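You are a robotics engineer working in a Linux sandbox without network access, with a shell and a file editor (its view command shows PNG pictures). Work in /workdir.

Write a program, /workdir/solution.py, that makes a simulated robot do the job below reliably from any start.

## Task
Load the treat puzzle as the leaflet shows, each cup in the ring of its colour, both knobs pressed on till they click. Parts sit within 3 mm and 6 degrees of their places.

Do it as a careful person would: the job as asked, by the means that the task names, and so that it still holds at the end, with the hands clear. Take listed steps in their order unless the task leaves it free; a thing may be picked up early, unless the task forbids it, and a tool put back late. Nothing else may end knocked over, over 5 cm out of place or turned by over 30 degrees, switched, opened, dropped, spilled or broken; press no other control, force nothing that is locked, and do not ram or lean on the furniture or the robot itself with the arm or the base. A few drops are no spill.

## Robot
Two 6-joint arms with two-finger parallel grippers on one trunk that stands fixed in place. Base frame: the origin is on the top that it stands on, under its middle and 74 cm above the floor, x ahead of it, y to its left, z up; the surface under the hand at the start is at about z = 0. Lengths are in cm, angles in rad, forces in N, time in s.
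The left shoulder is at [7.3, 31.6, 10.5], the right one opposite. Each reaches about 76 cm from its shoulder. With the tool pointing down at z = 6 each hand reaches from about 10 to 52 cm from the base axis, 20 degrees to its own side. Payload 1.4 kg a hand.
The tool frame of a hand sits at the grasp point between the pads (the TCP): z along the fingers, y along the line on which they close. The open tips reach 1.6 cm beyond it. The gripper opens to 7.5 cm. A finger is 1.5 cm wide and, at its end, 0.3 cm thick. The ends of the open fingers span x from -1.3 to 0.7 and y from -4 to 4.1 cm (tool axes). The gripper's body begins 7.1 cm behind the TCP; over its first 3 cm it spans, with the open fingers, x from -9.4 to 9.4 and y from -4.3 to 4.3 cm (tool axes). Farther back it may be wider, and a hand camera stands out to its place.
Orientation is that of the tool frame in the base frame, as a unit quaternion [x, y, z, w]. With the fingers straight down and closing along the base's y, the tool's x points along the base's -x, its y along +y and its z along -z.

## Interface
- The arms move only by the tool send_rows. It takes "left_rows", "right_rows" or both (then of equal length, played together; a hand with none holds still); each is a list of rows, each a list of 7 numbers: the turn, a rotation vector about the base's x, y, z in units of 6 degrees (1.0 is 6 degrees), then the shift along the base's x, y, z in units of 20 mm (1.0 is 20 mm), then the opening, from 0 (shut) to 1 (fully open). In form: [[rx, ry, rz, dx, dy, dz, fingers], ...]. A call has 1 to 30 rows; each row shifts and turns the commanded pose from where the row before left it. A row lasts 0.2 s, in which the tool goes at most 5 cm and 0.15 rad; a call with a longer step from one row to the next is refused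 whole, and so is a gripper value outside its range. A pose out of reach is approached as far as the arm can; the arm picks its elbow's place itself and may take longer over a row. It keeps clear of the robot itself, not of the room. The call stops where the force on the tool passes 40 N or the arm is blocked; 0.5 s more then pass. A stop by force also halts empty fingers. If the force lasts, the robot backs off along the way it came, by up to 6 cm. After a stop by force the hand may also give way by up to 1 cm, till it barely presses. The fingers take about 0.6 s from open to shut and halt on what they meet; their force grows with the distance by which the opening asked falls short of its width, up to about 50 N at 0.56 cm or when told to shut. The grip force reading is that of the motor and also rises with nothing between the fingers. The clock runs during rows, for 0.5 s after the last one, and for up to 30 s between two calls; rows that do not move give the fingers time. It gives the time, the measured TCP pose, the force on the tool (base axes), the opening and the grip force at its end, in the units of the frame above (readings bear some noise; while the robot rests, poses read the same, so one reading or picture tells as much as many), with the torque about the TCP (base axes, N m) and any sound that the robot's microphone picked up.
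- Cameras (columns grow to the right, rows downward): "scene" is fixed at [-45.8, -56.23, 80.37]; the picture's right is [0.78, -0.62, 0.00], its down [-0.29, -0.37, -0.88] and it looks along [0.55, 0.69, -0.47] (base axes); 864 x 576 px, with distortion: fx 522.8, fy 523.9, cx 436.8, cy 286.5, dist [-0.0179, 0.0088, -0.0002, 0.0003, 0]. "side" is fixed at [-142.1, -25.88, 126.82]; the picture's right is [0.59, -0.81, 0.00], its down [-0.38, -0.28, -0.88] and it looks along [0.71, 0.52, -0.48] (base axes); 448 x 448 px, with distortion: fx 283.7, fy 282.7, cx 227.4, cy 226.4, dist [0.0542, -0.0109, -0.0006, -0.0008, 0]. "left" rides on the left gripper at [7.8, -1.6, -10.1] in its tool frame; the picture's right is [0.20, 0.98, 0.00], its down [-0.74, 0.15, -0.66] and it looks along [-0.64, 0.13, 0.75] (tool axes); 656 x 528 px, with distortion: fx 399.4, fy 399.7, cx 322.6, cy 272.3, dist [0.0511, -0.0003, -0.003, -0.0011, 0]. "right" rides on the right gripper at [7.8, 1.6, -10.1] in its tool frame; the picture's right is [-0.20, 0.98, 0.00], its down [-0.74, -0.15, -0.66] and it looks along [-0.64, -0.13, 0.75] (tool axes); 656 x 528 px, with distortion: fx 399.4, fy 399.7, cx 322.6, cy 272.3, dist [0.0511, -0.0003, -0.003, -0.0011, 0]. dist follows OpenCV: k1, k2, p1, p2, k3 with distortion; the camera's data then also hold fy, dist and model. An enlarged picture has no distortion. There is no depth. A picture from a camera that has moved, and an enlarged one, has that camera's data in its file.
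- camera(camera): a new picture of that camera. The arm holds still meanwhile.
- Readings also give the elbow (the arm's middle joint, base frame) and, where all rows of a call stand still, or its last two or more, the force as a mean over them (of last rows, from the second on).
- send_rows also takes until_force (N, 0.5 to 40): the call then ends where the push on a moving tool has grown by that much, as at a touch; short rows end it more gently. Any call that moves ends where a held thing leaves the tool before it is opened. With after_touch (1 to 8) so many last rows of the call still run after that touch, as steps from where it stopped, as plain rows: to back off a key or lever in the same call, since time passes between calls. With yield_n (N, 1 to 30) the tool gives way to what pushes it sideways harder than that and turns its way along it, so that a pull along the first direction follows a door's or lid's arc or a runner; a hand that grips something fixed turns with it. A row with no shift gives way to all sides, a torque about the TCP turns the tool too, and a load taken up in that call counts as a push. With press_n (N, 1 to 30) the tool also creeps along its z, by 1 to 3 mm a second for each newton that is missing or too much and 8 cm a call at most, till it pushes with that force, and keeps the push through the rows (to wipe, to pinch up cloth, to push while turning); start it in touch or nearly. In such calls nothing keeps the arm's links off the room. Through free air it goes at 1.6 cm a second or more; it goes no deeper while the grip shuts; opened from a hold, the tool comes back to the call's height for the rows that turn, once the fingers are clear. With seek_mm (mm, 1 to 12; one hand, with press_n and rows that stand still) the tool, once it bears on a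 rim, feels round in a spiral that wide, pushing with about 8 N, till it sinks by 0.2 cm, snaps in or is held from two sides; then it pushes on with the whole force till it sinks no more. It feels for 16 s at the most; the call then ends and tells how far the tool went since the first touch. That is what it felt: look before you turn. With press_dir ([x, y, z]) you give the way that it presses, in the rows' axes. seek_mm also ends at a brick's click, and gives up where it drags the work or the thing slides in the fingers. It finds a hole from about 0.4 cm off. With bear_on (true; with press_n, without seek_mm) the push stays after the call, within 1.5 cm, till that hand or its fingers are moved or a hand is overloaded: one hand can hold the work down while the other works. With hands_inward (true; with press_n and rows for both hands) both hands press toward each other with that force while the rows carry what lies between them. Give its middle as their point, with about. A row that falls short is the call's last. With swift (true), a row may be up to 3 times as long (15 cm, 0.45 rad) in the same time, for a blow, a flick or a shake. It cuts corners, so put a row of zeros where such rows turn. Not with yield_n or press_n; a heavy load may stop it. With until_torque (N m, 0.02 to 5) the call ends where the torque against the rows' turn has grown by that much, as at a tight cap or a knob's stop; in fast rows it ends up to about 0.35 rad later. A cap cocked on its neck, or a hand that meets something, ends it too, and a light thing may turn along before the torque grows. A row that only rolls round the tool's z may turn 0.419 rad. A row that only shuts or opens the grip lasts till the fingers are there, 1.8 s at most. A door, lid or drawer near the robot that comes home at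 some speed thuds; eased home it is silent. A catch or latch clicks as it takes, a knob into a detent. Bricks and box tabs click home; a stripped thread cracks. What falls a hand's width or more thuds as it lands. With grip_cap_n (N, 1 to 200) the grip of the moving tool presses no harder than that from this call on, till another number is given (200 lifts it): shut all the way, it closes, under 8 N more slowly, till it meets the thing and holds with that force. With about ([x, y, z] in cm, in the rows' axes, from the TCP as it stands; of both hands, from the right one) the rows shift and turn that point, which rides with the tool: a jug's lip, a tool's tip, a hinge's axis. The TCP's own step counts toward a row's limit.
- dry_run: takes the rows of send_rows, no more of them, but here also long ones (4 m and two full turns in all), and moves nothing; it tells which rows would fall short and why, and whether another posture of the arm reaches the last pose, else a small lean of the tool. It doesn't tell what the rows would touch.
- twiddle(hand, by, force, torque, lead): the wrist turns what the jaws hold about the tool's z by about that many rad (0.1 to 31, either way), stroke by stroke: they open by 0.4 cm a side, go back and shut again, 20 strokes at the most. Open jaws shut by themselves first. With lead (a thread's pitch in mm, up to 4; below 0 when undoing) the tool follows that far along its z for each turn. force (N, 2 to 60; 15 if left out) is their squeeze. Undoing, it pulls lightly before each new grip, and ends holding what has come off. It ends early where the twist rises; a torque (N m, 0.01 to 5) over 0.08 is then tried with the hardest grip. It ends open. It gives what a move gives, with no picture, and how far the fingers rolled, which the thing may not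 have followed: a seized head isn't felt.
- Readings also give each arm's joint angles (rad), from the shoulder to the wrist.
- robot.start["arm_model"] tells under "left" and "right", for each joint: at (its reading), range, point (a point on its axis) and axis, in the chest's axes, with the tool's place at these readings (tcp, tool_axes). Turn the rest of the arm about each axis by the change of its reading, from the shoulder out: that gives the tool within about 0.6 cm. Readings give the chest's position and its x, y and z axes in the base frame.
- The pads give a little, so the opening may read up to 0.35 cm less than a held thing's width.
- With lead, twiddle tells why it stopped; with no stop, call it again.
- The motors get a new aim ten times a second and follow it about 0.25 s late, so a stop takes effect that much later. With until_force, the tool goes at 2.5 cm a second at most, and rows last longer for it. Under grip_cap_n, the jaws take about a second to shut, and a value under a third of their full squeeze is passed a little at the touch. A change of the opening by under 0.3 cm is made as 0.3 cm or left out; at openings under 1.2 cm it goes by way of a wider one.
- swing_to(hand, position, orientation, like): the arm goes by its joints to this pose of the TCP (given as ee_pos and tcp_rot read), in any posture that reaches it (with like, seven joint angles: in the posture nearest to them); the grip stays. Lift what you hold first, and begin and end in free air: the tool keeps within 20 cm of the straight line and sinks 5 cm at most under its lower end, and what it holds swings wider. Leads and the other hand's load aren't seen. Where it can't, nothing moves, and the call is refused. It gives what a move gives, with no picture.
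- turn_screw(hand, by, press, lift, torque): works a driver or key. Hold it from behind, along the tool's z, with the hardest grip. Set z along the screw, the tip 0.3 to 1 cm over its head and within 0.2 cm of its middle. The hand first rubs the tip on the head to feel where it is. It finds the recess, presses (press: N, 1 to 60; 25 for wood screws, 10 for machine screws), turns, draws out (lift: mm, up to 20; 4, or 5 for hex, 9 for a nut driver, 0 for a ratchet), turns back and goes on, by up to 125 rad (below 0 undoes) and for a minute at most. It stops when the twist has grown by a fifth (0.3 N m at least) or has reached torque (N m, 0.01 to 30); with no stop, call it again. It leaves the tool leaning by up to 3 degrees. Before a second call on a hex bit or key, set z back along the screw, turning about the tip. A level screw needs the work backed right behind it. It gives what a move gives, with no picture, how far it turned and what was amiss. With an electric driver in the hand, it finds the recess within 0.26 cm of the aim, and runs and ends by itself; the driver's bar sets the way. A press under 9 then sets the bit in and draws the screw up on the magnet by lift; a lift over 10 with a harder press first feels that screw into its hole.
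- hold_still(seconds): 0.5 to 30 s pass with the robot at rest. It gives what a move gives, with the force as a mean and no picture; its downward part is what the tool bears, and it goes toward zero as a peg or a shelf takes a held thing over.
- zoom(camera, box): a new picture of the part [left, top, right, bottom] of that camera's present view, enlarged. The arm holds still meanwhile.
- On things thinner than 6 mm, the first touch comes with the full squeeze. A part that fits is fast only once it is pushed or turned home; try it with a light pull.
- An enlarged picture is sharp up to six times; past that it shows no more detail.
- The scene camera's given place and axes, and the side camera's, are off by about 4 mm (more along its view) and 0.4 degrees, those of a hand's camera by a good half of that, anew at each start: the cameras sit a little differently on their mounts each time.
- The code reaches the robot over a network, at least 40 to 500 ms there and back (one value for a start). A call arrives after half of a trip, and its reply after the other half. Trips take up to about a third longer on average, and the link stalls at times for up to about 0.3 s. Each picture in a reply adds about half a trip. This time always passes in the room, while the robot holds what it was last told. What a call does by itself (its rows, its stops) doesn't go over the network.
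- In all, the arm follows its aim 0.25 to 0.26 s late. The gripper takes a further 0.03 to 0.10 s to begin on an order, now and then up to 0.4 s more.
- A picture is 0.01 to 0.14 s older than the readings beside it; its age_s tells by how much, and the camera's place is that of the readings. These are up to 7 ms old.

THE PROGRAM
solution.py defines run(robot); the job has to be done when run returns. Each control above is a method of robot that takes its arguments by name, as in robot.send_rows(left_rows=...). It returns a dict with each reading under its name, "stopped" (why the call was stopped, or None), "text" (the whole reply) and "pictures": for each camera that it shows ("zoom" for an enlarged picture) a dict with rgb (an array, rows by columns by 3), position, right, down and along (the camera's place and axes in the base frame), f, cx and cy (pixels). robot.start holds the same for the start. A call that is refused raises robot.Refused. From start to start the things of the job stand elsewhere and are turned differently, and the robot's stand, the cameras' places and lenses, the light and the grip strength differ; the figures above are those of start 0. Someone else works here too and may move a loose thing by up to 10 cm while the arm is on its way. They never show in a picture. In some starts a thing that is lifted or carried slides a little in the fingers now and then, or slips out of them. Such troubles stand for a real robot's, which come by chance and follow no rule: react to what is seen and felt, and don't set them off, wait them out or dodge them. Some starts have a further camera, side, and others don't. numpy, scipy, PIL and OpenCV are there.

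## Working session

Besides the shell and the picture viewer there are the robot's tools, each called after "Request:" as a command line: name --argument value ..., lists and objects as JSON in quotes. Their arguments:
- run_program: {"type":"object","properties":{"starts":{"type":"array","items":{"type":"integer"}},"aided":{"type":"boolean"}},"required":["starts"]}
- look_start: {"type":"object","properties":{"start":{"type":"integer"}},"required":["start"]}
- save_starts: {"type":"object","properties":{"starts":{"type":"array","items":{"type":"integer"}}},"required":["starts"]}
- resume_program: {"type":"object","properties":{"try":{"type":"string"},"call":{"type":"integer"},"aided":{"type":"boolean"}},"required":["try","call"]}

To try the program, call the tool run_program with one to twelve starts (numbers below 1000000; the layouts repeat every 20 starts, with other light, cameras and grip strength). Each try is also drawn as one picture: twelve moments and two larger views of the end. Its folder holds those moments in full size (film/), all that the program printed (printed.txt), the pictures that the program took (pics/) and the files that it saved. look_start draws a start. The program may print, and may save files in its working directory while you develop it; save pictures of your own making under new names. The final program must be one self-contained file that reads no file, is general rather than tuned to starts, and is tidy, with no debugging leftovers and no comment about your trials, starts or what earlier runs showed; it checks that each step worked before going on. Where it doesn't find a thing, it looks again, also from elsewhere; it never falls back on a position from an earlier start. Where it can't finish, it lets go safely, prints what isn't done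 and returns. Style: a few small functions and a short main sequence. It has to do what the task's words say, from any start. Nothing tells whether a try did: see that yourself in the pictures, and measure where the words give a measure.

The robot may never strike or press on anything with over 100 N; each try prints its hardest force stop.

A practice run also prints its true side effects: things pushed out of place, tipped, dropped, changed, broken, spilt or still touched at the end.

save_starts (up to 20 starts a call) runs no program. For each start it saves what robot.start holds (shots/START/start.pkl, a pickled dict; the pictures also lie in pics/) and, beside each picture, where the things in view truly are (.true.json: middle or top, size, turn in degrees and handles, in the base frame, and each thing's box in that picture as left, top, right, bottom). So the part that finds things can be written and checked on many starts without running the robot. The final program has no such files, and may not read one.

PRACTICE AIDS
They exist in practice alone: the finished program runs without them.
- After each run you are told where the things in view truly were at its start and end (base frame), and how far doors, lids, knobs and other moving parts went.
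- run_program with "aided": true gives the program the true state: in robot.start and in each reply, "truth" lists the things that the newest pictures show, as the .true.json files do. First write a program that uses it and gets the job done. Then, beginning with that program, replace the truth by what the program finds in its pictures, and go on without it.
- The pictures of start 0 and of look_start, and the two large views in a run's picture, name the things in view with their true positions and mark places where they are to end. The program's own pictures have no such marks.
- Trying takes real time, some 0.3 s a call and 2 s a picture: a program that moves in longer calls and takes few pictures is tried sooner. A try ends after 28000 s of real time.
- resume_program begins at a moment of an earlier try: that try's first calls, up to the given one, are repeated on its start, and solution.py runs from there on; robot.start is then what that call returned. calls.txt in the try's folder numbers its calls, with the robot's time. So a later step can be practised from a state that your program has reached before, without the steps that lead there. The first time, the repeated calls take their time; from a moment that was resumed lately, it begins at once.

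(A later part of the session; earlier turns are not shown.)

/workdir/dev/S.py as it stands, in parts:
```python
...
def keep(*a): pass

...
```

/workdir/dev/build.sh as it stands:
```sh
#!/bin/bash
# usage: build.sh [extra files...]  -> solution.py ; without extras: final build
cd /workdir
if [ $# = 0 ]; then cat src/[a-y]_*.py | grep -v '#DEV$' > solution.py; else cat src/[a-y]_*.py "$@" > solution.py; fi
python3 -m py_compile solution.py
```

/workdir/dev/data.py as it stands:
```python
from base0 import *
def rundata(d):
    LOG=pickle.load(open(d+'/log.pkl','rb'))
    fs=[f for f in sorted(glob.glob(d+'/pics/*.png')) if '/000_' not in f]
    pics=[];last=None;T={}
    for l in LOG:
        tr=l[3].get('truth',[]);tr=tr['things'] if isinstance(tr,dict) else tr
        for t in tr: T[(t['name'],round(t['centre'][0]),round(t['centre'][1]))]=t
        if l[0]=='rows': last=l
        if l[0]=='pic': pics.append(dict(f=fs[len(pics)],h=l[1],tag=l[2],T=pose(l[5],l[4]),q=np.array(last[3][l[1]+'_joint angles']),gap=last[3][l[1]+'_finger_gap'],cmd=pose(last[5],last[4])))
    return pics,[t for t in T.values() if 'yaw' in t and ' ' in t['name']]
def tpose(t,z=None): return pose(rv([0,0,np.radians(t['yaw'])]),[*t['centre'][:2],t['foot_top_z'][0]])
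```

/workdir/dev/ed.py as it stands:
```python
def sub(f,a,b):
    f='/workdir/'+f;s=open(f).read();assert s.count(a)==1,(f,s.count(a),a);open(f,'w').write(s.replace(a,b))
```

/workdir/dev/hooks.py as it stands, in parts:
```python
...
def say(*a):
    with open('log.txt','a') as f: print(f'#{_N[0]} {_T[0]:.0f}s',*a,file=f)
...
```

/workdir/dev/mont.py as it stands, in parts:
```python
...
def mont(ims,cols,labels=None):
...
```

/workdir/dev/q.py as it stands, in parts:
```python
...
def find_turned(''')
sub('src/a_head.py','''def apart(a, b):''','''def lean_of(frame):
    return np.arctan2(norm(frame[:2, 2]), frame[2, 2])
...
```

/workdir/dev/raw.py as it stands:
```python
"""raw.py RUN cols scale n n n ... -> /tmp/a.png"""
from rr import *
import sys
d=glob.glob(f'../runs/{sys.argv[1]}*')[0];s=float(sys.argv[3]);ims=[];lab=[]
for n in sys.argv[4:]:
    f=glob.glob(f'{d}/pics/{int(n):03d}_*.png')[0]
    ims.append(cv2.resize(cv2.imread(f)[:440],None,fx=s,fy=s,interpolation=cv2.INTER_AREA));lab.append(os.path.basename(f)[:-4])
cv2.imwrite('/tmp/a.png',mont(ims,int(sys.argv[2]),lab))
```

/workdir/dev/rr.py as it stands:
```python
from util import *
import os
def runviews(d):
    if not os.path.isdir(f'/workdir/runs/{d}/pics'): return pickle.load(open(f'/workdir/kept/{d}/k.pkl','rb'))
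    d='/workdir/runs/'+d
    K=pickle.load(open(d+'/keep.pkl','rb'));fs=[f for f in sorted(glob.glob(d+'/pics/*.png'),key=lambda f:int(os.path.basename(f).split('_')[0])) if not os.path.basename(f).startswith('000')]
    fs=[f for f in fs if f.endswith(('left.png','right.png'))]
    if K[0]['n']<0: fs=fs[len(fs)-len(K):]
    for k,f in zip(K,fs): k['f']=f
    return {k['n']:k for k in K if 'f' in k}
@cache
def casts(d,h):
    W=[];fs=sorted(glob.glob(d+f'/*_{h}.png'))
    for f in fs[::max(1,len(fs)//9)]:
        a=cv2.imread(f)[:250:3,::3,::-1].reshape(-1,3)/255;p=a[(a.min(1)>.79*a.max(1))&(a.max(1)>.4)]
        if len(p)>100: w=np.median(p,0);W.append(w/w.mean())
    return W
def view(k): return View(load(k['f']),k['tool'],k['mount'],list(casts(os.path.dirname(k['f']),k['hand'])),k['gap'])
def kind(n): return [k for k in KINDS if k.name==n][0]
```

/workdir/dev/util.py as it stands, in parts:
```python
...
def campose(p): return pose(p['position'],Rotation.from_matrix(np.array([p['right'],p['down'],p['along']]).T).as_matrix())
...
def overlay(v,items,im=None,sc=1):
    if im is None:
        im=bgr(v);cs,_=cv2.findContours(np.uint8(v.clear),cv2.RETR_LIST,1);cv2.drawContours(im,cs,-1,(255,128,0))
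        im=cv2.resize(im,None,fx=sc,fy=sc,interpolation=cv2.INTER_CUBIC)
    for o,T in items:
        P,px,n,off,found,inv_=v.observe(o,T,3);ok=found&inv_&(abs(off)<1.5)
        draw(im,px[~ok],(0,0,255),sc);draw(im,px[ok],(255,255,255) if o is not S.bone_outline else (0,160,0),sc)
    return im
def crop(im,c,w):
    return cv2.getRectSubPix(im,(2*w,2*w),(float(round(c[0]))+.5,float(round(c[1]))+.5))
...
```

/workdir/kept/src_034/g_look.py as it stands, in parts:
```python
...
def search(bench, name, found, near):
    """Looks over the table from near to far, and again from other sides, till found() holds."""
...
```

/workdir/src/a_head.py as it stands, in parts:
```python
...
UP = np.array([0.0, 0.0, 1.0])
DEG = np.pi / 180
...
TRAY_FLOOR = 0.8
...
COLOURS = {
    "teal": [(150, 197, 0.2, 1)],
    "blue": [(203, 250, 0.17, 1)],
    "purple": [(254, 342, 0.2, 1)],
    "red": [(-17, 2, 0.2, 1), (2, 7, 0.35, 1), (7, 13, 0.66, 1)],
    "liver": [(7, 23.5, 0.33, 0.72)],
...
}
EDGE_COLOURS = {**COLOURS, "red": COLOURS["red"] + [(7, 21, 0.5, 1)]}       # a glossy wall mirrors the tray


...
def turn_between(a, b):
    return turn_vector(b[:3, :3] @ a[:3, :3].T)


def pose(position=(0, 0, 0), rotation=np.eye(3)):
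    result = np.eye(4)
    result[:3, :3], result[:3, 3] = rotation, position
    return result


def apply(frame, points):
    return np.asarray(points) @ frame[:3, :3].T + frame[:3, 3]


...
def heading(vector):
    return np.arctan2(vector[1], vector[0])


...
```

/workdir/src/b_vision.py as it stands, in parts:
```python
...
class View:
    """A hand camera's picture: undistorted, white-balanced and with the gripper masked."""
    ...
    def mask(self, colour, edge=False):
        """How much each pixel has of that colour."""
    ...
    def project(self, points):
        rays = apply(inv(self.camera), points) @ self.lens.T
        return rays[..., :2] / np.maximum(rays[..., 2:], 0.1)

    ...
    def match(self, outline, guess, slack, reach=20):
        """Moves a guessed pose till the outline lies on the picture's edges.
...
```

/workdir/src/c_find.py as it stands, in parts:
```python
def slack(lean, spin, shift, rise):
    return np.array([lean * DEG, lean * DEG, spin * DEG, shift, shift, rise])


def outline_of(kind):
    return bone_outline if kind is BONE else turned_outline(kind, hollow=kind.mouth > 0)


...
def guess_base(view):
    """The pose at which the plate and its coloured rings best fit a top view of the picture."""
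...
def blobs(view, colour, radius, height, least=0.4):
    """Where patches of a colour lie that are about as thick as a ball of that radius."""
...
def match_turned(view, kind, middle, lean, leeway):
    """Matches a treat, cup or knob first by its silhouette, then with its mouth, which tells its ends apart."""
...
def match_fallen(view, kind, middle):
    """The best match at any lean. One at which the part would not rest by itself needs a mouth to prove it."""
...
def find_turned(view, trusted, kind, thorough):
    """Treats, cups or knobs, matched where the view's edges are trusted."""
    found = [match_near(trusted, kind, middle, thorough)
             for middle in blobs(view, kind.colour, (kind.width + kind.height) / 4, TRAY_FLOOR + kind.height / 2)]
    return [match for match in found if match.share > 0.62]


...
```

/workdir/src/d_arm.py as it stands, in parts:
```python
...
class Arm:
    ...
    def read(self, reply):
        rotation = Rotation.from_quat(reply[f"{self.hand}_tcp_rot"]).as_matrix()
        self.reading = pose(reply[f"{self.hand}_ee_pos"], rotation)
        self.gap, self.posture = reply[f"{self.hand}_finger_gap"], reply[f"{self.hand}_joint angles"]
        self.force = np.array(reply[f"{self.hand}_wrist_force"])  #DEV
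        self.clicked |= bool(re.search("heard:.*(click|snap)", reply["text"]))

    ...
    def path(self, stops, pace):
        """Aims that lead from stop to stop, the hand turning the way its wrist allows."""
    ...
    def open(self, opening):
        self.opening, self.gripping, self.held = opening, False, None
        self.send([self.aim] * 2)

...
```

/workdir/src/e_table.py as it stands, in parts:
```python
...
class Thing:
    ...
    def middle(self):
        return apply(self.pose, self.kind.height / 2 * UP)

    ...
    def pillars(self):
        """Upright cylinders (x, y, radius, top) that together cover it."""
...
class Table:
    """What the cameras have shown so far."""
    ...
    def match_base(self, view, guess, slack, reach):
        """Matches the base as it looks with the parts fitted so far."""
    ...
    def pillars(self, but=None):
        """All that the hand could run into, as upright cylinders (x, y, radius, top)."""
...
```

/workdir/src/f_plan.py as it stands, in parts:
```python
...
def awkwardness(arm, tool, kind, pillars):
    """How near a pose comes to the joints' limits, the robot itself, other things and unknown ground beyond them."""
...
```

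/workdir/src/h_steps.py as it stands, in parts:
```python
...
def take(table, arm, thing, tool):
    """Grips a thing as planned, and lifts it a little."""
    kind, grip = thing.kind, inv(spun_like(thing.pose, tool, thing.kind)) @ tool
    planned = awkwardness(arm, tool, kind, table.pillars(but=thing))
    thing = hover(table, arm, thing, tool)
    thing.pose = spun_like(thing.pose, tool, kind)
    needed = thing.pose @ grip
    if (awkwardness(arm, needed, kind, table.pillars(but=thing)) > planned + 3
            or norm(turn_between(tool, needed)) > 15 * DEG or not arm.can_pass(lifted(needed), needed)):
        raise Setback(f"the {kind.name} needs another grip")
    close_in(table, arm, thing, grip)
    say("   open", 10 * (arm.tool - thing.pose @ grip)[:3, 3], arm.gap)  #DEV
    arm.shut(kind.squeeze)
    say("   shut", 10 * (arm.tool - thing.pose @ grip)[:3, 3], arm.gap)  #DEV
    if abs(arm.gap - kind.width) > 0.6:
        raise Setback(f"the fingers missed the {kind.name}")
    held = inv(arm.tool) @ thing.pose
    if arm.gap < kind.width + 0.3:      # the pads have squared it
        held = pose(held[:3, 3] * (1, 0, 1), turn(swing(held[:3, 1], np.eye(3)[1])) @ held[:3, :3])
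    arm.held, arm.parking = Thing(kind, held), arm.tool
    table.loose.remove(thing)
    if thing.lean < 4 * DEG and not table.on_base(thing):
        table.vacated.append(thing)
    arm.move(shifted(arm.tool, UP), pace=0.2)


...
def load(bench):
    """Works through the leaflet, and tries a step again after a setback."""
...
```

View /tmp/a.png

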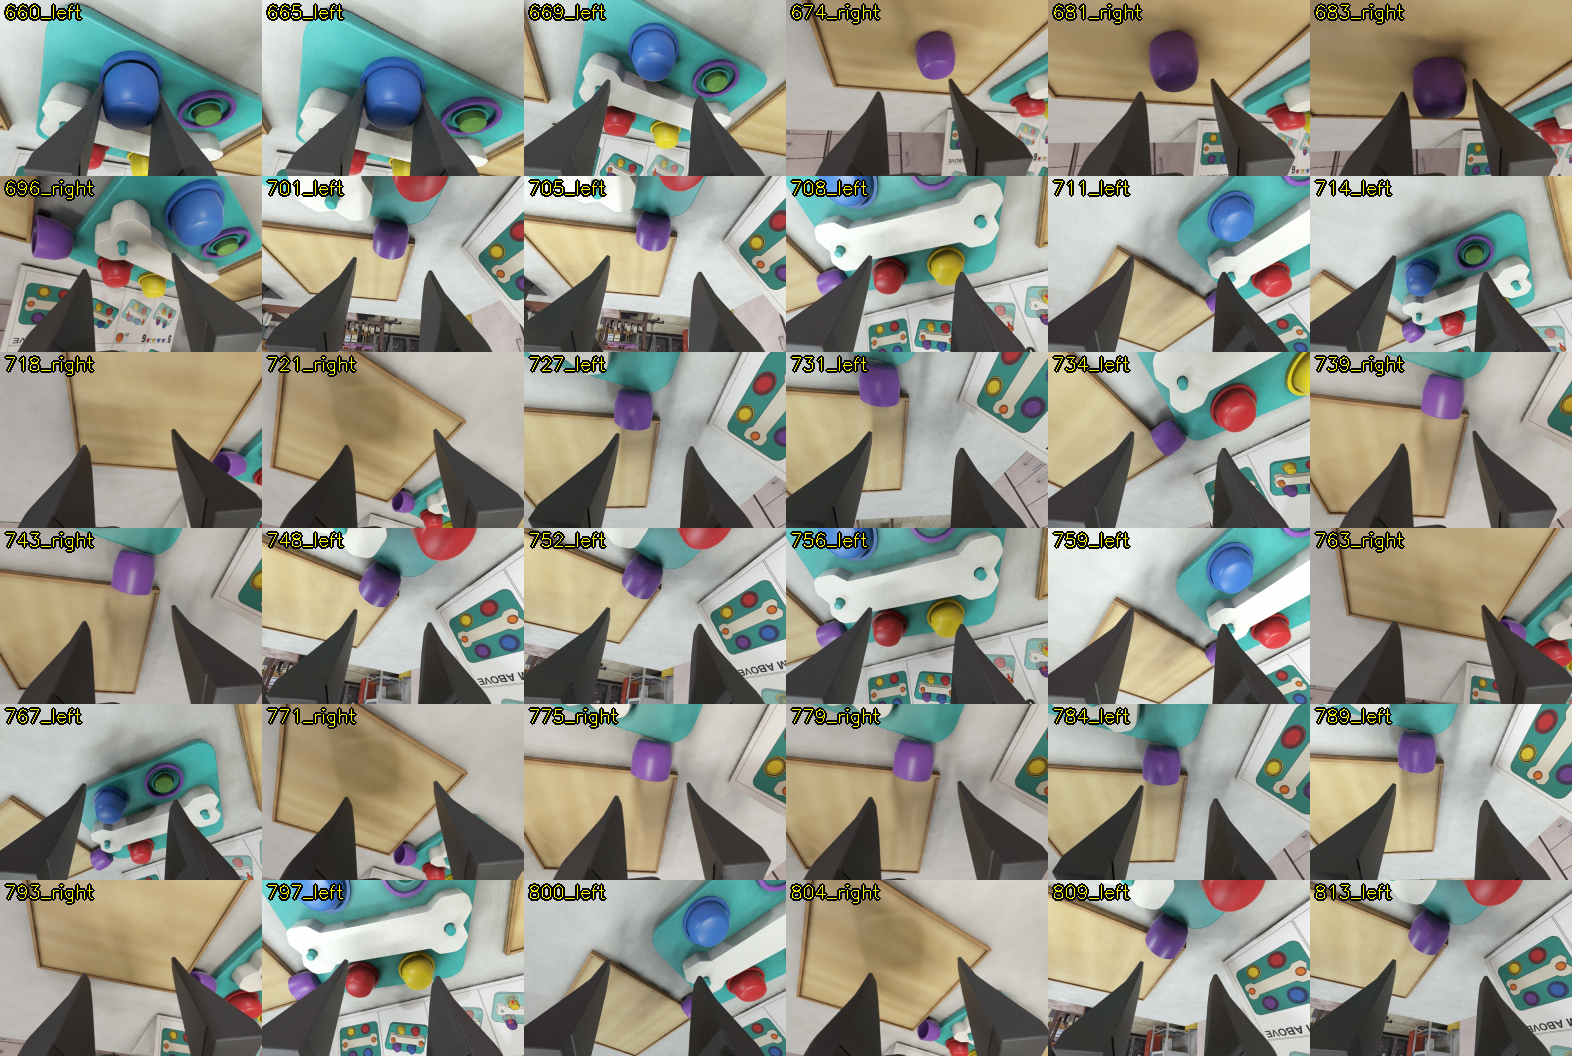

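```bash
cd /workdir/dev; cat util.py; cat mkres.py; cat x_res.py; cat hooks.py; sed -n '655,705p' ../runs/042_start704/calls.txt | tr '\n' ';'; cat ../runs/042_start704/pics/701_left.json | head -c 900; mkdir -p ../kept/042_704; cp -r ../runs/042_start704/pics ../kept/042_704/
```

```text
import S,cv2,json,glob,pickle,numpy as np
from S import *
from scipy.optimize import least_squares
from mont import mont
from vis0 import load,draw
from data import rundata,tpose
np.set_printoptions(precision=2,suppress=True,linewidth=170)
def campose(p): return pose(p['position'],Rotation.from_matrix(np.array([p['right'],p['down'],p['along']]).T).as_matrix())
def bgr(v): return np.ascontiguousarray((v.rgb[...,::-1]*255).clip(0,255).astype(np.uint8))
def overlay(v,items,im=None,sc=1):
    if im is None:
        im=bgr(v);cs,_=cv2.findContours(np.uint8(v.clear),cv2.RETR_LIST,1);cv2.drawContours(im,cs,-1,(255,128,0))
        im=cv2.resize(im,None,fx=sc,fy=sc,interpolation=cv2.INTER_CUBIC)
    for o,T in items:
        P,px,n,off,found,inv_=v.observe(o,T,3);ok=found&inv_&(abs(off)<1.5)
        draw(im,px[~ok],(0,0,255),sc);draw(im,px[ok],(255,255,255) if o is not S.bone_outline else (0,160,0),sc)
    return im
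def crop(im,c,w):
    return cv2.getRectSubPix(im,(2*w,2*w),(float(round(c[0]))+.5,float(round(c[1]))+.5))
def rectify(v,T,z,x0,x1,y0,y1,sc,grid=True):
    X,Y=np.meshgrid(np.arange(x0,x1,1/sc),np.arange(y0,y1,1/sc))
    im=v.sample(bgr(v),v.project(apply(T,np.dstack([X,Y,0*X+z]))))
    if grid:
      for x in range(int(np.ceil(x0)),int(x1)+1):
        cv2.putText(im,str(x),(int((x-x0)*sc),12),0,.4,(0,0,255))
        for y in range(int(np.ceil(y0)),int(y1)+1): cv2.drawMarker(im,(round((x-x0)*sc),round((y-y0)*sc)),(0,0,255),0,5)
    return im
"""usage: mkres.py LAYOUT DONE END -> dev/x_res.py (a run() that goes on from a resumed moment)"""
from t3 import *
import sys
s,done,end=map(int,sys.argv[1:4]);tb=layout(s);ks=KINDS[:KINDS.index(STEPS[done][0])+1]
V=[(KINDS.index(t.kind),t.pose.round(3).tolist()) for k in ks for t in tb.of_kind(k) if k not in CUPS or len(sys.argv)>4]
open('x_res.py','w').write(f'''

def run(robot):
    robot=_Spy(robot)
    for h in FOOT:
        r=robot.send_rows(**{{h+'_rows':[[0,0,0,0,0,0,1]]*4}})
    robot.start=dict(r,pictures={{h:robot._r.camera(camera=h)['pictures'][h] for h in FOOT}})
    _N[0]+=2;bench=Bench(robot);T=bench.table;T.done={done};T.vacated=[Thing(KINDS[k],np.array(p)) for k,p in {V}]
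    for h in FOOT: _K.append(dict(n=-1-len(_K),hand=h,tool=bench.arms[h].tool,mount=bench.arms[h].mount,gap=7.5,truth=None,held=None))
    try:
        global advance
        _adv=advance
        def advance(b,k,s,n):
            if T.done>={end}: raise Stuck('ok, end of test')
            _adv(b,k,s,n)
        load(bench)
        print('ok')
    except Stuck as e: print('STUCK',e)
''')


def run(robot):
    robot=_Spy(robot)
    for h in FOOT:
        r=robot.send_rows(**{h+'_rows':[[0,0,0,0,0,0,1]]*4})
    robot.start=dict(r,pictures={h:robot._r.camera(camera=h)['pictures'][h] for h in FOOT})
    _N[0]+=2;bench=Bench(robot);T=bench.table;T.done=6;T.vacated=[Thing(KINDS[k],np.array(p)) for k,p in [(0, [[-0.629, -0.777, 0.0, 41.3], [0.777, -0.629, 0.0, 24.1], [0.0, 0.0, 1.0, 0.8], [0.0, 0.0, 0.0, 1.0]]), (0, [[0.07, 0.998, 0.0, 31.4], [-0.998, 0.07, 0.0, 20.6], [0.0, 0.0, 1.0, 0.8], [0.0, 0.0, 0.0, 1.0]]), (1, [[0.07, 0.998, 0.0, 37.1], [-0.998, 0.07, 0.0, 36.4], [0.0, 0.0, 1.0, 0.8], [0.0, 0.0, 0.0, 1.0]]), (1, [[0.017, -1.0, 0.0, 36.8], [1.0, 0.017, 0.0, 19.7], [0.0, 0.0, 1.0, 0.8], [0.0, 0.0, 0.0, 1.0]]), (1, [[0.788, -0.616, 0.0, 30.1], [0.616, 0.788, 0.0, 25.0], [0.0, 0.0, 1.0, 0.8], [0.0, 0.0, 0.0, 1.0]])]]
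    for h in FOOT: _K.append(dict(n=-1-len(_K),hand=h,tool=bench.arms[h].tool,mount=bench.arms[h].mount,gap=7.5,truth=None,held=None))
    try:
        global advance
        _adv=advance
        def advance(b,k,s,n):
            if T.done>=7: raise Stuck('ok, end of test')
            _adv(b,k,s,n)
        load(bench)
        print('ok')
    except Stuck as e: print('STUCK',e)

# ================= dev hooks
import pickle as _pk, time as _time
np.set_printoptions(precision=1,suppress=True,linewidth=200)
_L=[];_TR={};_T=[0];_N=[0]
def say(*a):
    with open('log.txt','a') as f: print(f'#{_N[0]} {_T[0]:.0f}s',*a,file=f)
class _Spy:
    def __init__(s,r): s._r=r; s.start=r.start; s.Refused=r.Refused; s._tr(r.start)
    def _tr(s,r):
        t=r.get('truth')
        if t: _TR['now']=[x for x in (t['things'] if isinstance(t,dict) else t) if 'yaw' in x]
    def __getattr__(s,n):
        f=getattr(s._r,n)
        def g(**k):
            _N[0]+=1
            try: r=f(**k)
            except s._r.Refused as e: say('REFUSED',n,e); raise
            _T[0]=r.get('t',_T[0]); s._tr(r)
            if n not in('camera','zoom','dry_run'):
                x=[l for l in r['text'].split('\n') if not l.startswith(('t:','left_','right_','chest','left joints','right joints','stops so far'))]
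                if x or r['stopped']: say('NOTE',n,[l[:110] for l in x])
            if n=='dry_run' and 'fall short' in r['text']: say('DRY',r['text'][:130])
            return r
        return g
def strain(arm):
    d=(arm.aim-arm.reading)[:3,3]
    if norm(d)>1.5: say('   STRAIN',10*d,arm.force)
_K=[]
def keep(arm):
    _K.append(dict(n=_N[0],hand=arm.hand,tool=arm.tool,mount=arm.mount,gap=arm.gap,truth=_TR.get('now'),held=arm.held and (arm.held.kind.name,arm.held.pose.copy())));_pk.dump(_K,open('keep.pkl','wb'))
def truth_check(part,base):
    T=_TR.get('now') or []
    b=[t for t in T if t['name']=='puzzle base'];key='hiding' if 'cup' in part.kind.name else part.kind.name
    c=[t for t in T if key in t['name']]
    if b and c:
        B=pose([*b[0]['centre'][:2],0],turn(UP*b[0]['yaw']*DEG));m=apply(inv(base),part.middle)
        t=min(c,key=lambda t:norm(apply(inv(B),t['centre'])-m));say('      truth: est-true mm',10*(m-apply(inv(B),t['centre'])),'tilt',t['tilt'],'base',b[0]['centre'][:2],b[0]['yaw'])

Table.done=property(lambda s:STEPS.index(s.todo[0]) if s.todo else 14,lambda s,v:setattr(s,'todo',list(STEPS[v:])))
def find(v,t,k): return find_bone(v,True) if k is BONE else find_turned(v,t,k,True)
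655 976.6 s dry_run;656 978.5 s send_rows;657 978.6 s camera;658 983.0 s send_rows;659 983.1 s dry_run;660 986.0 s send_rows;661 986.2 s camera;662 987.3 s dry_run;663 989.2 s send_rows;664 989.4 s camera;665 994.7 s send_rows;666 994.9 s dry_run;667 995.0 s dry_run;668 999.9 s send_rows;669 1000.1 s camera;670 1002.0 s send_rows;671 1003.3 s send_rows;672 1004.5 s send_rows;673 1004.7 s camera;674 1006.2 s dry_run;675 1008.9 s send_rows;676 1009.1 s camera;677 1016.4 s send_rows;678 1016.5 s dry_run;679 1016.7 s dry_run;680 1021.4 s send_rows;681 1021.5 s camera;682 1023.5 s send_rows;683 1024.4 s send_rows;684 1025.6 s send_rows;685 1025.8 s camera;686 1032.9 s send_rows;687 1033.1 s dry_run;688 1033.2 s dry_run;689 1037.9 s send_rows;690 1038.0 s camera;691 1040.5 s send_rows;692 1041.8 s send_rows;693 1043.1 s send_rows;694 1043.2 s camera;695 1044.7 s dry_run;696 1047.5 s send_rows;697 1047.7 s camera;698 1049.2 s dry_run;699 1051.5 s send_rows;700 1051.7 s camera;701 1056.7 s send_rows;702 1056.8 s dry_run;703 1060.3 s send_rows;704 1060.5 s camera;705 1064.3 s send_rows;{"position": [37.4, 15.16, 17.74], "right": [0.9865, 0.1554, -0.0528], "down": [0.1088, -0.378, 0.9194], "along": [0.1229, -0.9126, -0.3898], "f": 399.4, "cx": 322.6, "cy": 272.3, "fy": 399.7, "dist": [0.0511, -0.0003, -0.003, -0.0011, 0], "model": "radial", "age_s": 0.045}
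```

```bash
cd /workdir/dev; cat S.py | head; cat > q1.py <<'E'
from rr import *
import sys
d='../kept/042_704/pics'
K=pickle.load(open('../runs/041_start600/keep.pkl','rb'));M={k['hand']:k['mount'] for k in K}
P=kind('purple cup');ims=[];lab=[]
for n in [696,701,705,727,731,739,743,748,752,775,784,789,809,813,734,721,708,714]:
    f=glob.glob(f'{d}/{n}_*.png')[0];h=f.split('_')[-1][:-4];p=load(f)
    v=View(p,campose(p)@inv(M[h]),M[h],list(casts(d,h)),7.5)
    bl=blobs(v,'purple',(P.width+P.height)/4,TRAY_FLOOR+P.height/2)
    it=[]
    for b in bl:
        s=match_turned(v,P,b,(0,0,0),1);o=match_fallen(v,P,b)
        t=Thing(P,o.pose)
        print(n,h,b,'stand',s.hits,round(s.share,2),round(s.score),'fallen',o.hits,round(o.share,2),round(o.score),t.middle,round(t.lean/DEG),round(heading(o.pose[:,2])/DEG))
        it.append((outline_of(P),o.pose))
    if not bl: print(n,'no blob');continue
    ims.append(cv2.resize(crop(overlay(v,it),v.project(bl[0]),90),None,fx=1.4,fy=1.4));lab.append(n)
cv2.imwrite('/tmp/a.png',mont(ims,6,lab))
E
python3 q1.py
```

```text
import glob as _g
exec(''.join(open(f).read() for f in sorted(_g.glob('/workdir/src/[a-y]_*.py'))))
QUIET=[True]
def say(*a):
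    if not QUIET[0]: print(*a)
def strain(*a): pass
def keep(*a): pass

Table.done=property(lambda s:STEPS.index(s.todo[0]) if s.todo else 14,lambda s,v:setattr(s,'todo',list(STEPS[v:])))
def find(v,t,k): return find_bone(v,True) if k is BONE else find_turned(v,t,k,True)
696 right [38.79  1.06  2.7 ] stand 39 0.55 29 fallen 57 0.79 51 [38.79  1.24  2.66] 96 88
696 right [101.05  81.11   2.7 ] stand 30 0.42 20 fallen 46 0.46 31 [102.11  81.58   2.16] 104 41
701 left [39.64 -4.38  2.7 ] stand 38 0.53 28 fallen 51 0.71 43 [39.39 -2.33  3.23] 105 89
705 left [39.77 -4.03  2.7 ] stand 42 0.59 32 fallen 51 0.71 43 [39.6  -2.25  3.2 ] 106 89
727 left [38.9  -2.92  2.7 ] stand 31 0.44 21 fallen 51 0.71 43 [38.73 -3.53  1.68] 71 168
731 left [39.13 -2.69  2.7 ] stand 31 0.44 21 fallen 52 0.73 44 [39.09 -2.24  3.01] 114 91
731 left [62.22 -3.02  2.7 ] stand 12 0.18 5 fallen 16 0.42 10 [62.81 -2.71  3.34] 97 -113
739 right [39.49  0.46  2.7 ] stand 30 0.42 20 fallen 69 0.96 68 [39.5   0.71  2.74] 96 88
743 right [39.63  0.39  2.7 ] stand 32 0.45 22 fallen 70 0.97 69 [39.61  0.61  2.73] 96 88
748 left [39.85 -4.11  2.7 ] stand 29 0.41 19 fallen 51 0.71 43 [39.29 -1.97  3.48] 104 91
748 left [ 73.05 -10.56   2.7 ] stand 18 0.26 9 fallen 35 0.35 21 [ 73.2  -11.5    2.83] 118 22
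752 left [40.06 -4.    2.7 ] stand 29 0.41 19 fallen 52 0.73 44 [39.43 -1.84  3.5 ] 103 91
752 left [71.04 -8.99  2.7 ] stand 17 0.25 8 fallen 30 0.3 16 [71.94 -8.62  2.29] 106 -71
775 right [39.5   0.31  2.7 ] stand 31 0.44 21 fallen 62 0.86 58 [39.49  0.63  2.87] 101 88
784 left [38.96 -2.96  2.7 ] stand 30 0.42 20 fallen 53 0.74 46 [39.01 -2.34  2.69] 104 90
789 left [39.1 -2.8  2.7] stand 32 0.45 22 fallen 54 0.75 47 [39.1  -2.38  2.98] 115 91
789 left [61.9  -3.63  2.7 ] stand 15 0.59 12 fallen 22 0.55 16 [63.52 -2.55  3.29] 110 54
809 left [39.71 -3.95  2.7 ] stand 29 0.41 19 fallen 51 0.71 43 [39.26 -1.92  3.46] 104 91
809 left [ 73.37 -10.44   2.7 ] stand 18 0.26 9 fallen 33 0.33 19 [ 75.02 -10.69   2.04] 105 -83
813 left [40.01 -4.19  2.7 ] stand 30 0.42 20 fallen 52 0.73 44 [39.34 -1.96  3.51] 103 91
813 left [71.98 -9.61  2.7 ] stand 18 0.26 9 fallen 34 0.34 20 [73.65 -9.72  2.03] 104 -80
734 left [39.68 -2.62  2.7 ] stand 21 0.3 12 fallen 59 0.82 53 [39.19 -2.    3.26] 109 90
734 left [63.95 11.4   2.7 ] stand 13 0.19 6 fallen 17 0.19 7 [63.43 11.98  1.27] 158 -105
721 right [41.57  1.71  2.7 ] stand 39 0.55 29 fallen 84 0.83 76 [40.04  0.88  3.64] 96 87
708 no blob
714 left [28.18 17.78  2.7 ] stand 22 0.34 13 fallen 68 1.0 68 [27.28 18.18  3.75] 44 126
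714 left [42.04 -5.03  2.7 ] stand 26 0.37 16 fallen 52 0.73 44 [42.35 -5.59  1.7 ] 105 173
```

View /tmp/a.png

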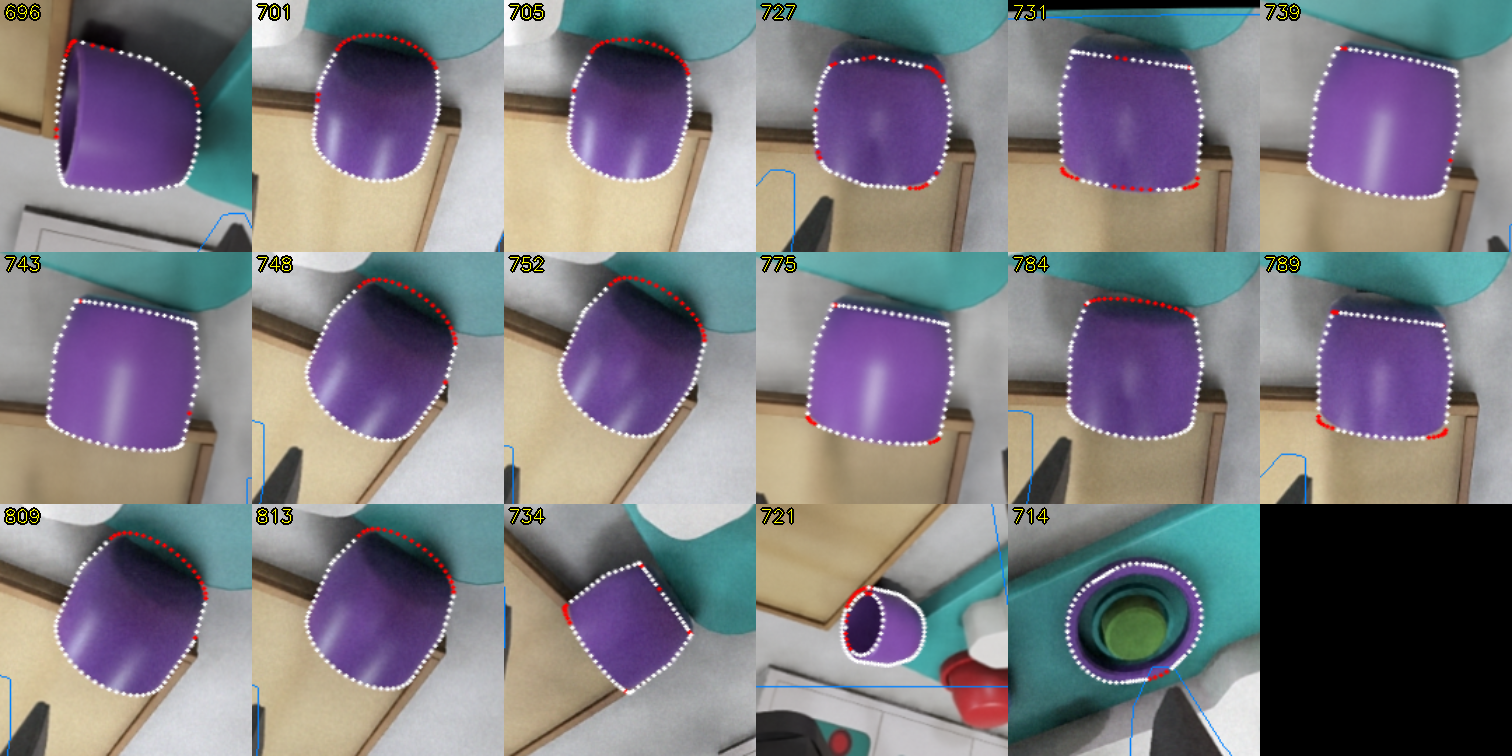

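```bash
cd /workdir/dev; python3 raw.py 042_start704 6 0.4 935 939 944 951 956 977 981 986 989 1008 1013 1016; awk '$1>=880 && $1<=965' ../runs/042_start704/calls.txt | cut -c1-60 | tr '\n' ';'
```

```text
880 1372.9 s camera;881 1374.7 s dry_run;882 1378.6 s send_rows;883 1380.2 s send_rows;884 1381.9 s send_rows;885 1384.0 s send_rows;886 1385.5 s send_rows;887 1385.6 s camera;888 1389.6 s send_rows;889 1391.3 s send_rows;890 1392.6 s send_rows;891 1393.8 s send_rows;892 1394.0 s camera;893 1395.3 s send_rows;894 1396.6 s send_rows;895 1397.8 s send_rows;896 1400.1 s send_rows;897 1401.4 s send_rows;898 1403.0 s send_rows;899 1409.5 s send_rows;900 1411.4 s send_rows;901 1415.3 s send_rows;902 1416.8 s send_rows;903 1418.2 s send_rows;904 1419.5 s send_rows;905 1420.5 s send_rows;906 1421.6 s send_rows;907 1422.7 s send_rows;908 1423.7 s send_rows;909 1424.8 s send_rows;910 1426.1 s send_rows;911 1428.8 s send_rows;912 1430.0 s send_rows;913 1430.2 s camera;914 1432.0 s dry_run;915 1432.2 s dry_run;916 1434.7 s send_rows;917 1434.8 s camera;918 1435.6 s dry_run;919 1440.4 s send_rows;920 1441.6 s send_rows;921 1441.8 s camera;922 1445.2 s send_rows;923 1446.8 s send_rows;924 1447.0 s camera;925 1448.4 s send_rows;926 1449.5 s send_rows;927 1450.5 s send_rows;928 1453.0 s send_rows;929 1454.2 s send_rows;930 1455.9 s send_rows;931 1462.7 s send_rows;932 1464.2 s send_rows;933 1467.0 s send_rows;934 1468.7 s send_rows;935 1472.6 s send_rows;936 1473.8 s send_rows;937 1474.9 s send_rows;938 1476.3 s send_rows;939 1477.4 s send_rows;940 1478.7 s send_rows;941 1481.1 s send_rows;942 1482.4 s send_rows;943 1482.6 s camera;944 1488.4 s send_rows;945 1488.5 s dry_run;946 1488.7 s dry_run;947 1494.0 s send_rows;948 1494.1 s camera;949 1495.9 s dry_run;950 1501.4 s send_rows;951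 1501.5 s camera;952 1504.7 s send_rows;953 1506.8 s send_rows;954 1508.3 s send_rows;955 1509.5 s send_rows;956 1510.8 s send_rows;957 1511.0 s camera;958 1512.3 s send_rows;959 1513.6 s send_rows;960 1515.1 s send_rows;961 1517.4 s send_rows;962 1519.0 s send_rows;963 1520.5 s send_rows;964 1524.1 s send_rows;965 1524.3 s camera;
```

View /tmp/a.png

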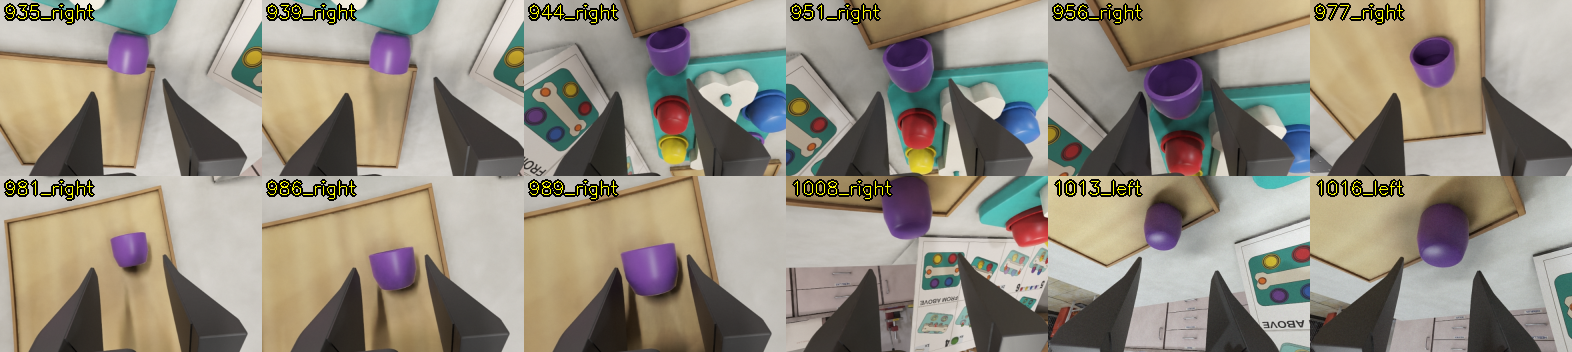

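```bash
cd /workdir/dev; ls; ls ../kept | tr '\n' ' '; for d in ../runs/*; do [ -d $d/pics ] && echo -n "$(basename $d) "; done; echo; cat > q2.py <<'E'
from rr import *
d='../kept/042_704/pics'
K=pickle.load(open('../runs/041_start600/keep.pkl','rb'));M={k['hand']:k['mount'] for k in K}
P=kind('purple cup')
for n in [701,748,784]:
    f=glob.glob(f'{d}/{n}_*.png')[0];h=f.split('_')[-1][:-4];p=load(f)
    v=View(p,campose(p)@inv(M[h]),M[h],list(casts(d,h)),7.5)
    b=blobs(v,'purple',(P.width+P.height)/4,TRAY_FLOOR+P.height/2)[0]
    o=match_fallen(v,P,b);a=v.project(Thing(P,o.pose).middle);e=v.project(apply(o.pose,6*UP));u=(e-a)/norm(e-a)
    print(n,round(v.brightness,2),[ (int(x[0]),round(float(x[1]),2),round(float(x[2]),2)) for x in [v.hsv[tuple(np.int32(a+u*t))[::-1]] for t in range(0,66,4)]])
E
python3 q2.py
```

```text
S.py
b1.py
b2.py
b3.py
b4.py
b5.py
base0.py
build.sh
c1.py
c2.py
c3.py
c4.py
c5.py
c6.py
c7.py
c8.py
cal.pkl
cal1.py
cal2.py
cal3.py
cal4.py
cal5.py
chk.py
d1.py
d2.py
data.py
ds.py
e1.py
e10.py
e2.py
e3.py
e4.py
e5.py
e6.py
e7.py
e8.py
e9.py
ed.py
ends.py
f.sh
f1.py
f2.py
f3.py
f4.py
g.sh
g1.py
g2.py
g3.py
g4.py
g5.py
h.sh
h1.py
hooks.py
j1.py
k1.py
keepv.py
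kin0.py
lib0.py
lib1.py
m2.py
mkres.py
mock.py
mont.py
q.py
q1.py
raw.py
rr.py
s.sh
show.py
t1.py
t2.py
t3.py
t4.py
t5.py
tab.py
util.py
v1.py
v2.py
v3.py
v4.py
v5.pkl
v5.py
v6.pkl
v6.py
vis0.py
x1.py
x2.py
x_drop.py
x_dry.py
x_esc.py
x_few.py
x_low.py
x_noacc.py
x_res.py
026_start40 026_start42 026_start44 026_start46 026_start48 026_start52 034_start414 034_start416 034_start419 042_704 src_034 002_start1 024_start203 024_start205 024_start207 024_start209 024_start213 024_start214 024_start216 024_start218 025_start118 026_start40 026_start42 026_start44 026_start46 026_start48 026_start52 027_start44 028_start44 029_start44 030_start44 031_start40 032_start42 033_start300 033_start301 033_start302 033_start304 033_start306 033_start308 033_start310 033_start311 033_start312 033_start315 033_start317 033_start319 034_start403 034_start405 034_start407 034_start409 034_start413 034_start414 034_start416 034_start417 034_start418 034_start419 035_start416 036_start414 037_start419 038_start416 039_start419 040_start501 040_start503 040_start504 040_start505 040_start506 040_start509 040_start510 040_start512 040_start514 040_start516 040_start518 040_start519 041_start600 041_start602 041_start605 041_start606 041_start607 041_start608 041_start609 041_start611 041_start613 041_start614 041_start615 041_start617 042_start700 042_start701 042_start703 042_start704 042_start707 042_start709 042_start710 042_start712 042_start714 042_start716 042_start718 042_start719 
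701 0.81 [(274, 0.52, 0.37), (274, 0.5, 0.35), (268, 0.48, 0.31), (262, 0.47, 0.29), (259, 0.48, 0.26), (258, 0.48, 0.24), (256, 0.48, 0.2), (250, 0.48, 0.18), (246, 0.47, 0.14), (230, 0.47, 0.08), (188, 0.53, 0.12), (179, 0.57, 0.16), (181, 0.58, 0.18), (179, 0.53, 0.26), (182, 0.53, 0.39), (183, 0.47, 0.45), (183, 0.46, 0.49)]
748 0.81 [(270, 0.52, 0.37), (274, 0.49, 0.36), (271, 0.45, 0.34), (266, 0.47, 0.3), (259, 0.48, 0.28), (258, 0.48, 0.24), (261, 0.49, 0.21), (253, 0.5, 0.19), (251, 0.46, 0.15), (244, 0.46, 0.11), (195, 0.58, 0.11), (177, 0.51, 0.16), (177, 0.55, 0.19), (180, 0.54, 0.23), (181, 0.53, 0.33), (184, 0.43, 0.43), (185, 0.38, 0.52)]
784 0.75 [(268, 0.46, 0.49), (270, 0.49, 0.48), (270, 0.52, 0.47), (270, 0.53, 0.44), (271, 0.54, 0.43), (272, 0.53, 0.43), (272, 0.53, 0.43), (265, 0.5, 0.35), (250, 0.44, 0.28), (234, 0.42, 0.24), (209, 0.4, 0.19), (187, 0.2, 0.21), (179, 0.51, 0.26), (178, 0.52, 0.33), (178, 0.53, 0.35), (179, 0.53, 0.4), (178, 0.53, 0.43)]
```

```bash
cd /workdir/dev; cat > q3.py <<'E'
from rr import *
d='../kept/042_704/pics'
K=pickle.load(open('../runs/041_start600/keep.pkl','rb'));M={k['hand']:k['mount'] for k in K}
P=kind('purple cup');old=list(EDGE_COLOURS['purple'])
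for n in [696,701,705,727,731,739,748,775,784,789,809,734,721]:
    f=glob.glob(f'{d}/{n}_*.png')[0];h=f.split('_')[-1][:-4];p=load(f);s=f'{n} '
    for lo in (254,235,228,220):
        EDGE_COLOURS['purple']=[(lo,342,.2,1)]
        v=View(p,campose(p)@inv(M[h]),M[h],list(casts(d,h)),7.5)
        b=blobs(v,'purple',(P.width+P.height)/4,TRAY_FLOOR+P.height/2)[0]
        o=match_fallen(v,P,b);t=Thing(P,o.pose)
        s+=f'| {o.score:.0f} {t.middle.round(1)} {t.lean/DEG:.0f} {heading(o.pose[:,2])/DEG:.0f} '
    print(s)
E
python3 q3.py
```

```text
696 | 51 [38.8  1.2  2.7] 96 88 | 56 [38.8  1.2  2.6] 97 88 | 56 [38.8  1.2  2.6] 97 88 | 56 [38.8  1.2  2.6] 97 88 
701 | 43 [39.4 -2.3  3.2] 105 89 | 52 [39.4 -2.3  3.2] 105 89 | 53 [39.4 -2.3  3.2] 105 89 | 53 [39.4 -2.3  3.2] 105 89 
705 | 43 [39.6 -2.3  3.2] 106 89 | 52 [39.6 -2.2  3.2] 105 89 | 55 [39.6 -2.2  3.2] 105 89 | 56 [39.6 -2.2  3.2] 106 89 
727 | 43 [38.7 -3.5  1.7] 71 168 | 52 [39.  -2.3  2.6] 103 91 | 53 [39.  -2.3  2.6] 103 91 | 56 [39.  -2.3  2.6] 104 91 
731 | 44 [39.1 -2.2  3. ] 114 91 | 49 [39.1 -2.2  2.8] 107 91 | 55 [39.1 -2.2  2.7] 104 91 | 58 [39.1 -2.2  2.7] 103 91 
739 | 68 [39.5  0.7  2.7] 96 88 | 68 [39.5  0.7  2.7] 95 88 | 68 [39.5  0.7  2.7] 95 88 | 65 [39.5  0.7  2.7] 95 88 
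748 | 43 [39.3 -2.   3.5] 104 91 | 49 [39.3 -2.1  3.4] 106 90 | 51 [39.4 -2.2  3.4] 105 89 | 52 [39.4 -2.3  3.3] 108 88 
775 | 58 [39.5  0.6  2.9] 101 88 | 60 [39.5  0.6  2.8] 100 88 | 59 [39.5  0.6  2.8] 100 88 | 65 [39.5  0.7  2.8] 99 88 
784 | 46 [39.  -2.3  2.7] 104 90 | 51 [39.  -2.3  2.7] 105 90 | 52 [39.  -2.3  2.7] 103 90 | 58 [39.  -2.3  2.7] 102 90 
789 | 47 [39.1 -2.4  3. ] 115 91 | 48 [39.1 -2.3  2.8] 108 90 | 55 [39.1 -2.3  2.8] 107 90 | 59 [39.1 -2.3  2.6] 103 91 
809 | 43 [39.3 -1.9  3.5] 104 91 | 51 [39.3 -2.   3.4] 105 90 | 49 [39.3 -2.   3.4] 106 90 | 49 [39.3 -2.1  3.4] 106 90 
734 | 53 [39.2 -2.   3.3] 109 90 | 55 [39.2 -2.   3.3] 109 90 | 53 [39.2 -2.   3.2] 109 90 | 65 [39.4 -2.   2.9] 102 93 
721 | 76 [40.   0.9  3.6] 96 87 | 78 [40.   0.9  3.6] 96 88 | 78 [40.   0.9  3.6] 96 88 | 78 [40.   0.9  3.7] 96 88 
```

```bash
cd /workdir/dev; cat > q4.py <<'E'
from rr import *
import re,sys
P=kind('purple cup');out=[];outb=[]
for d in sorted(glob.glob('../runs/04[01]_*')):
    R=runviews(os.path.basename(d));L=open(d+'/log.txt').read()
    a=int(re.search(r'#(\d+) \d+s PLAN purple',L)[1]);b=int(re.findall(r'#(\d+) \d+s RESULT purple',L)[-1])
    for n,k in R.items():
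        if a<=n<=b:
            res=[]
            for lo in (254,228):
                EDGE_COLOURS['purple']=[(lo,342,.2,1)];v=view(k)
                if k['held']: m=[v.match(outline_of(P),k['tool']@k['held'][1],slack(.3,.5,.05,.05),5)]
                else: m=find_turned(v,v,P,False)
                res.append(m[0] if m else None)
            if all(res): out.append((bool(k['held']),res[0].hits,res[1].hits,10*norm((res[0].pose-res[1].pose)[:3,3]),int(d[-3:]),n))
            elif any(res): print(d,n,[r and (r.hits,round(r.share,2),r.pose[:3,3]) for r in res])
    for n,k in list(R.items())[:12]:
        res=[]
        for lo in (254,228):
            EDGE_COLOURS['purple']=[(lo,342,.2,1)];v=view(k)
            if np.sum(v.mask('teal')*v.clear)<20000 or k['held']: break
            res.append(Table().match_base(v,guess_base(v),slack(3,3,1,1),45))
        if res: outb.append((res[0].hits,res[1].hits,10*norm((res[0].pose-res[1].pose)[:3,3])))
o=np.array(out);print(len(o),o[:,1:4].mean(0));print(o[np.argsort(-o[:,3])[:12]]);print(o[np.argsort(o[:,2]-o[:,1])[:6]])
o=np.array(outb);print(len(o),o.mean(0));print(o[np.argsort(-o[:,2])[:6]])
E
timeout 560 python3 q4.py
```

```text
../runs/041_start617 483 [(46, np.float64(0.64), array([39.05, 19.31,  2.68])), None]
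203 [47.27 48.45  0.06]
[[  1.    30.    29.     0.57 510.   591.  ]
 [  1.    23.    35.     0.52 503.   566.  ]
 [  1.    17.    30.     0.49 503.   578.  ]
 [  1.    29.    38.     0.49 510.   597.  ]
 [  1.    20.    31.     0.49 503.   572.  ]
 [  1.    10.     6.     0.46 611.   635.  ]
 [  1.    20.    23.     0.44 600.   622.  ]
 [  1.    20.    29.     0.36 600.   608.  ]
 [  1.    18.    18.     0.35 608.   486.  ]
 [  1.     9.    24.     0.32 606.   476.  ]
 [  1.    25.    20.     0.29 519.   472.  ]
 [  1.    28.    22.     0.29 607.   462.  ]]
[[  1.    36.    29.     0.07 519.   468.  ]
 [  1.    36.    30.     0.02 518.   491.  ]
 [  1.    37.    31.     0.1  609.   487.  ]
 [  1.    28.    22.     0.29 607.   462.  ]
 [  1.    33.    28.     0.21 605.   444.  ]
 [  1.    38.    33.     0.08 516.   469.  ]]
125 [227.32 227.34   0.01]
[[375.   380.     0.14]
 [ 59.    60.     0.14]
 [326.   322.     0.13]
 [139.   138.     0.13]
 [234.   234.     0.11]
 [240.   239.     0.09]]
```

```bash
cd /workdir/dev; python3 - <<'E'
from ed import *
import os
os.chdir('/workdir')
sub('src/a_head.py','''EDGE_COLOURS = {**COLOURS, "red": COLOURS["red"] + [(7, 21, 0.5, 1)]}       # a glossy wall mirrors the tray
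''','''# Toward its edge, a glossy cup takes on colour from the tray or the plate.
EDGE_COLOURS = {**COLOURS, "red": COLOURS["red"] + [(7, 21, 0.5, 1)], "purple": [(228, 342, 0.2, 1)]}
''')
sub('src/h_steps.py','''    needed = thing.pose @ grip
''','''    needed = thing.pose @ grip
    say("   grip", round(planned, 1), round(awkwardness(arm, needed, kind, table.pillars(but=thing)), 1), turn_between(tool, needed) / DEG, (needed - tool)[:3, 3])  #DEV
''')
E
k=$(ls ../runs/042_start704/pics/*.png | sed 's/.*\///' | sort -n | grep -v '^000' | grep -n '^696' | cut -d: -f1); c=$(grep camera ../runs/042_start704/calls.txt | sed -n ${k}p | cut -d' ' -f1); awk -v c=$c '$1>=c-8 && $1<=c+1' ../runs/042_start704/calls.txt; python3 mkres.py 4 11 12 cups; cd ..; dev/build.sh dev/hooks.py dev/x_res.py; grep -n "_adv(b" dev/x_res.py
```

```text
631 937.6 s send_rows
632 938.9 s send_rows
633 940.3 s send_rows
634 943.0 s send_rows
635 943.9 s swing_to
636 945.1 s send_rows
637 946.0 s send_rows
638 947.3 s send_rows
639 947.5 s camera
640 956.2 s send_rows
15:            _adv(b,k,s,n)
```

```bash
cd /workdir/dev; sed -i 's/            _adv(b,k,s,n)/            return _adv(b,k,s,n)/' mkres.py x_res.py; cd ..; dev/build.sh dev/hooks.py dev/x_res.py
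```

```text
(no output)
```

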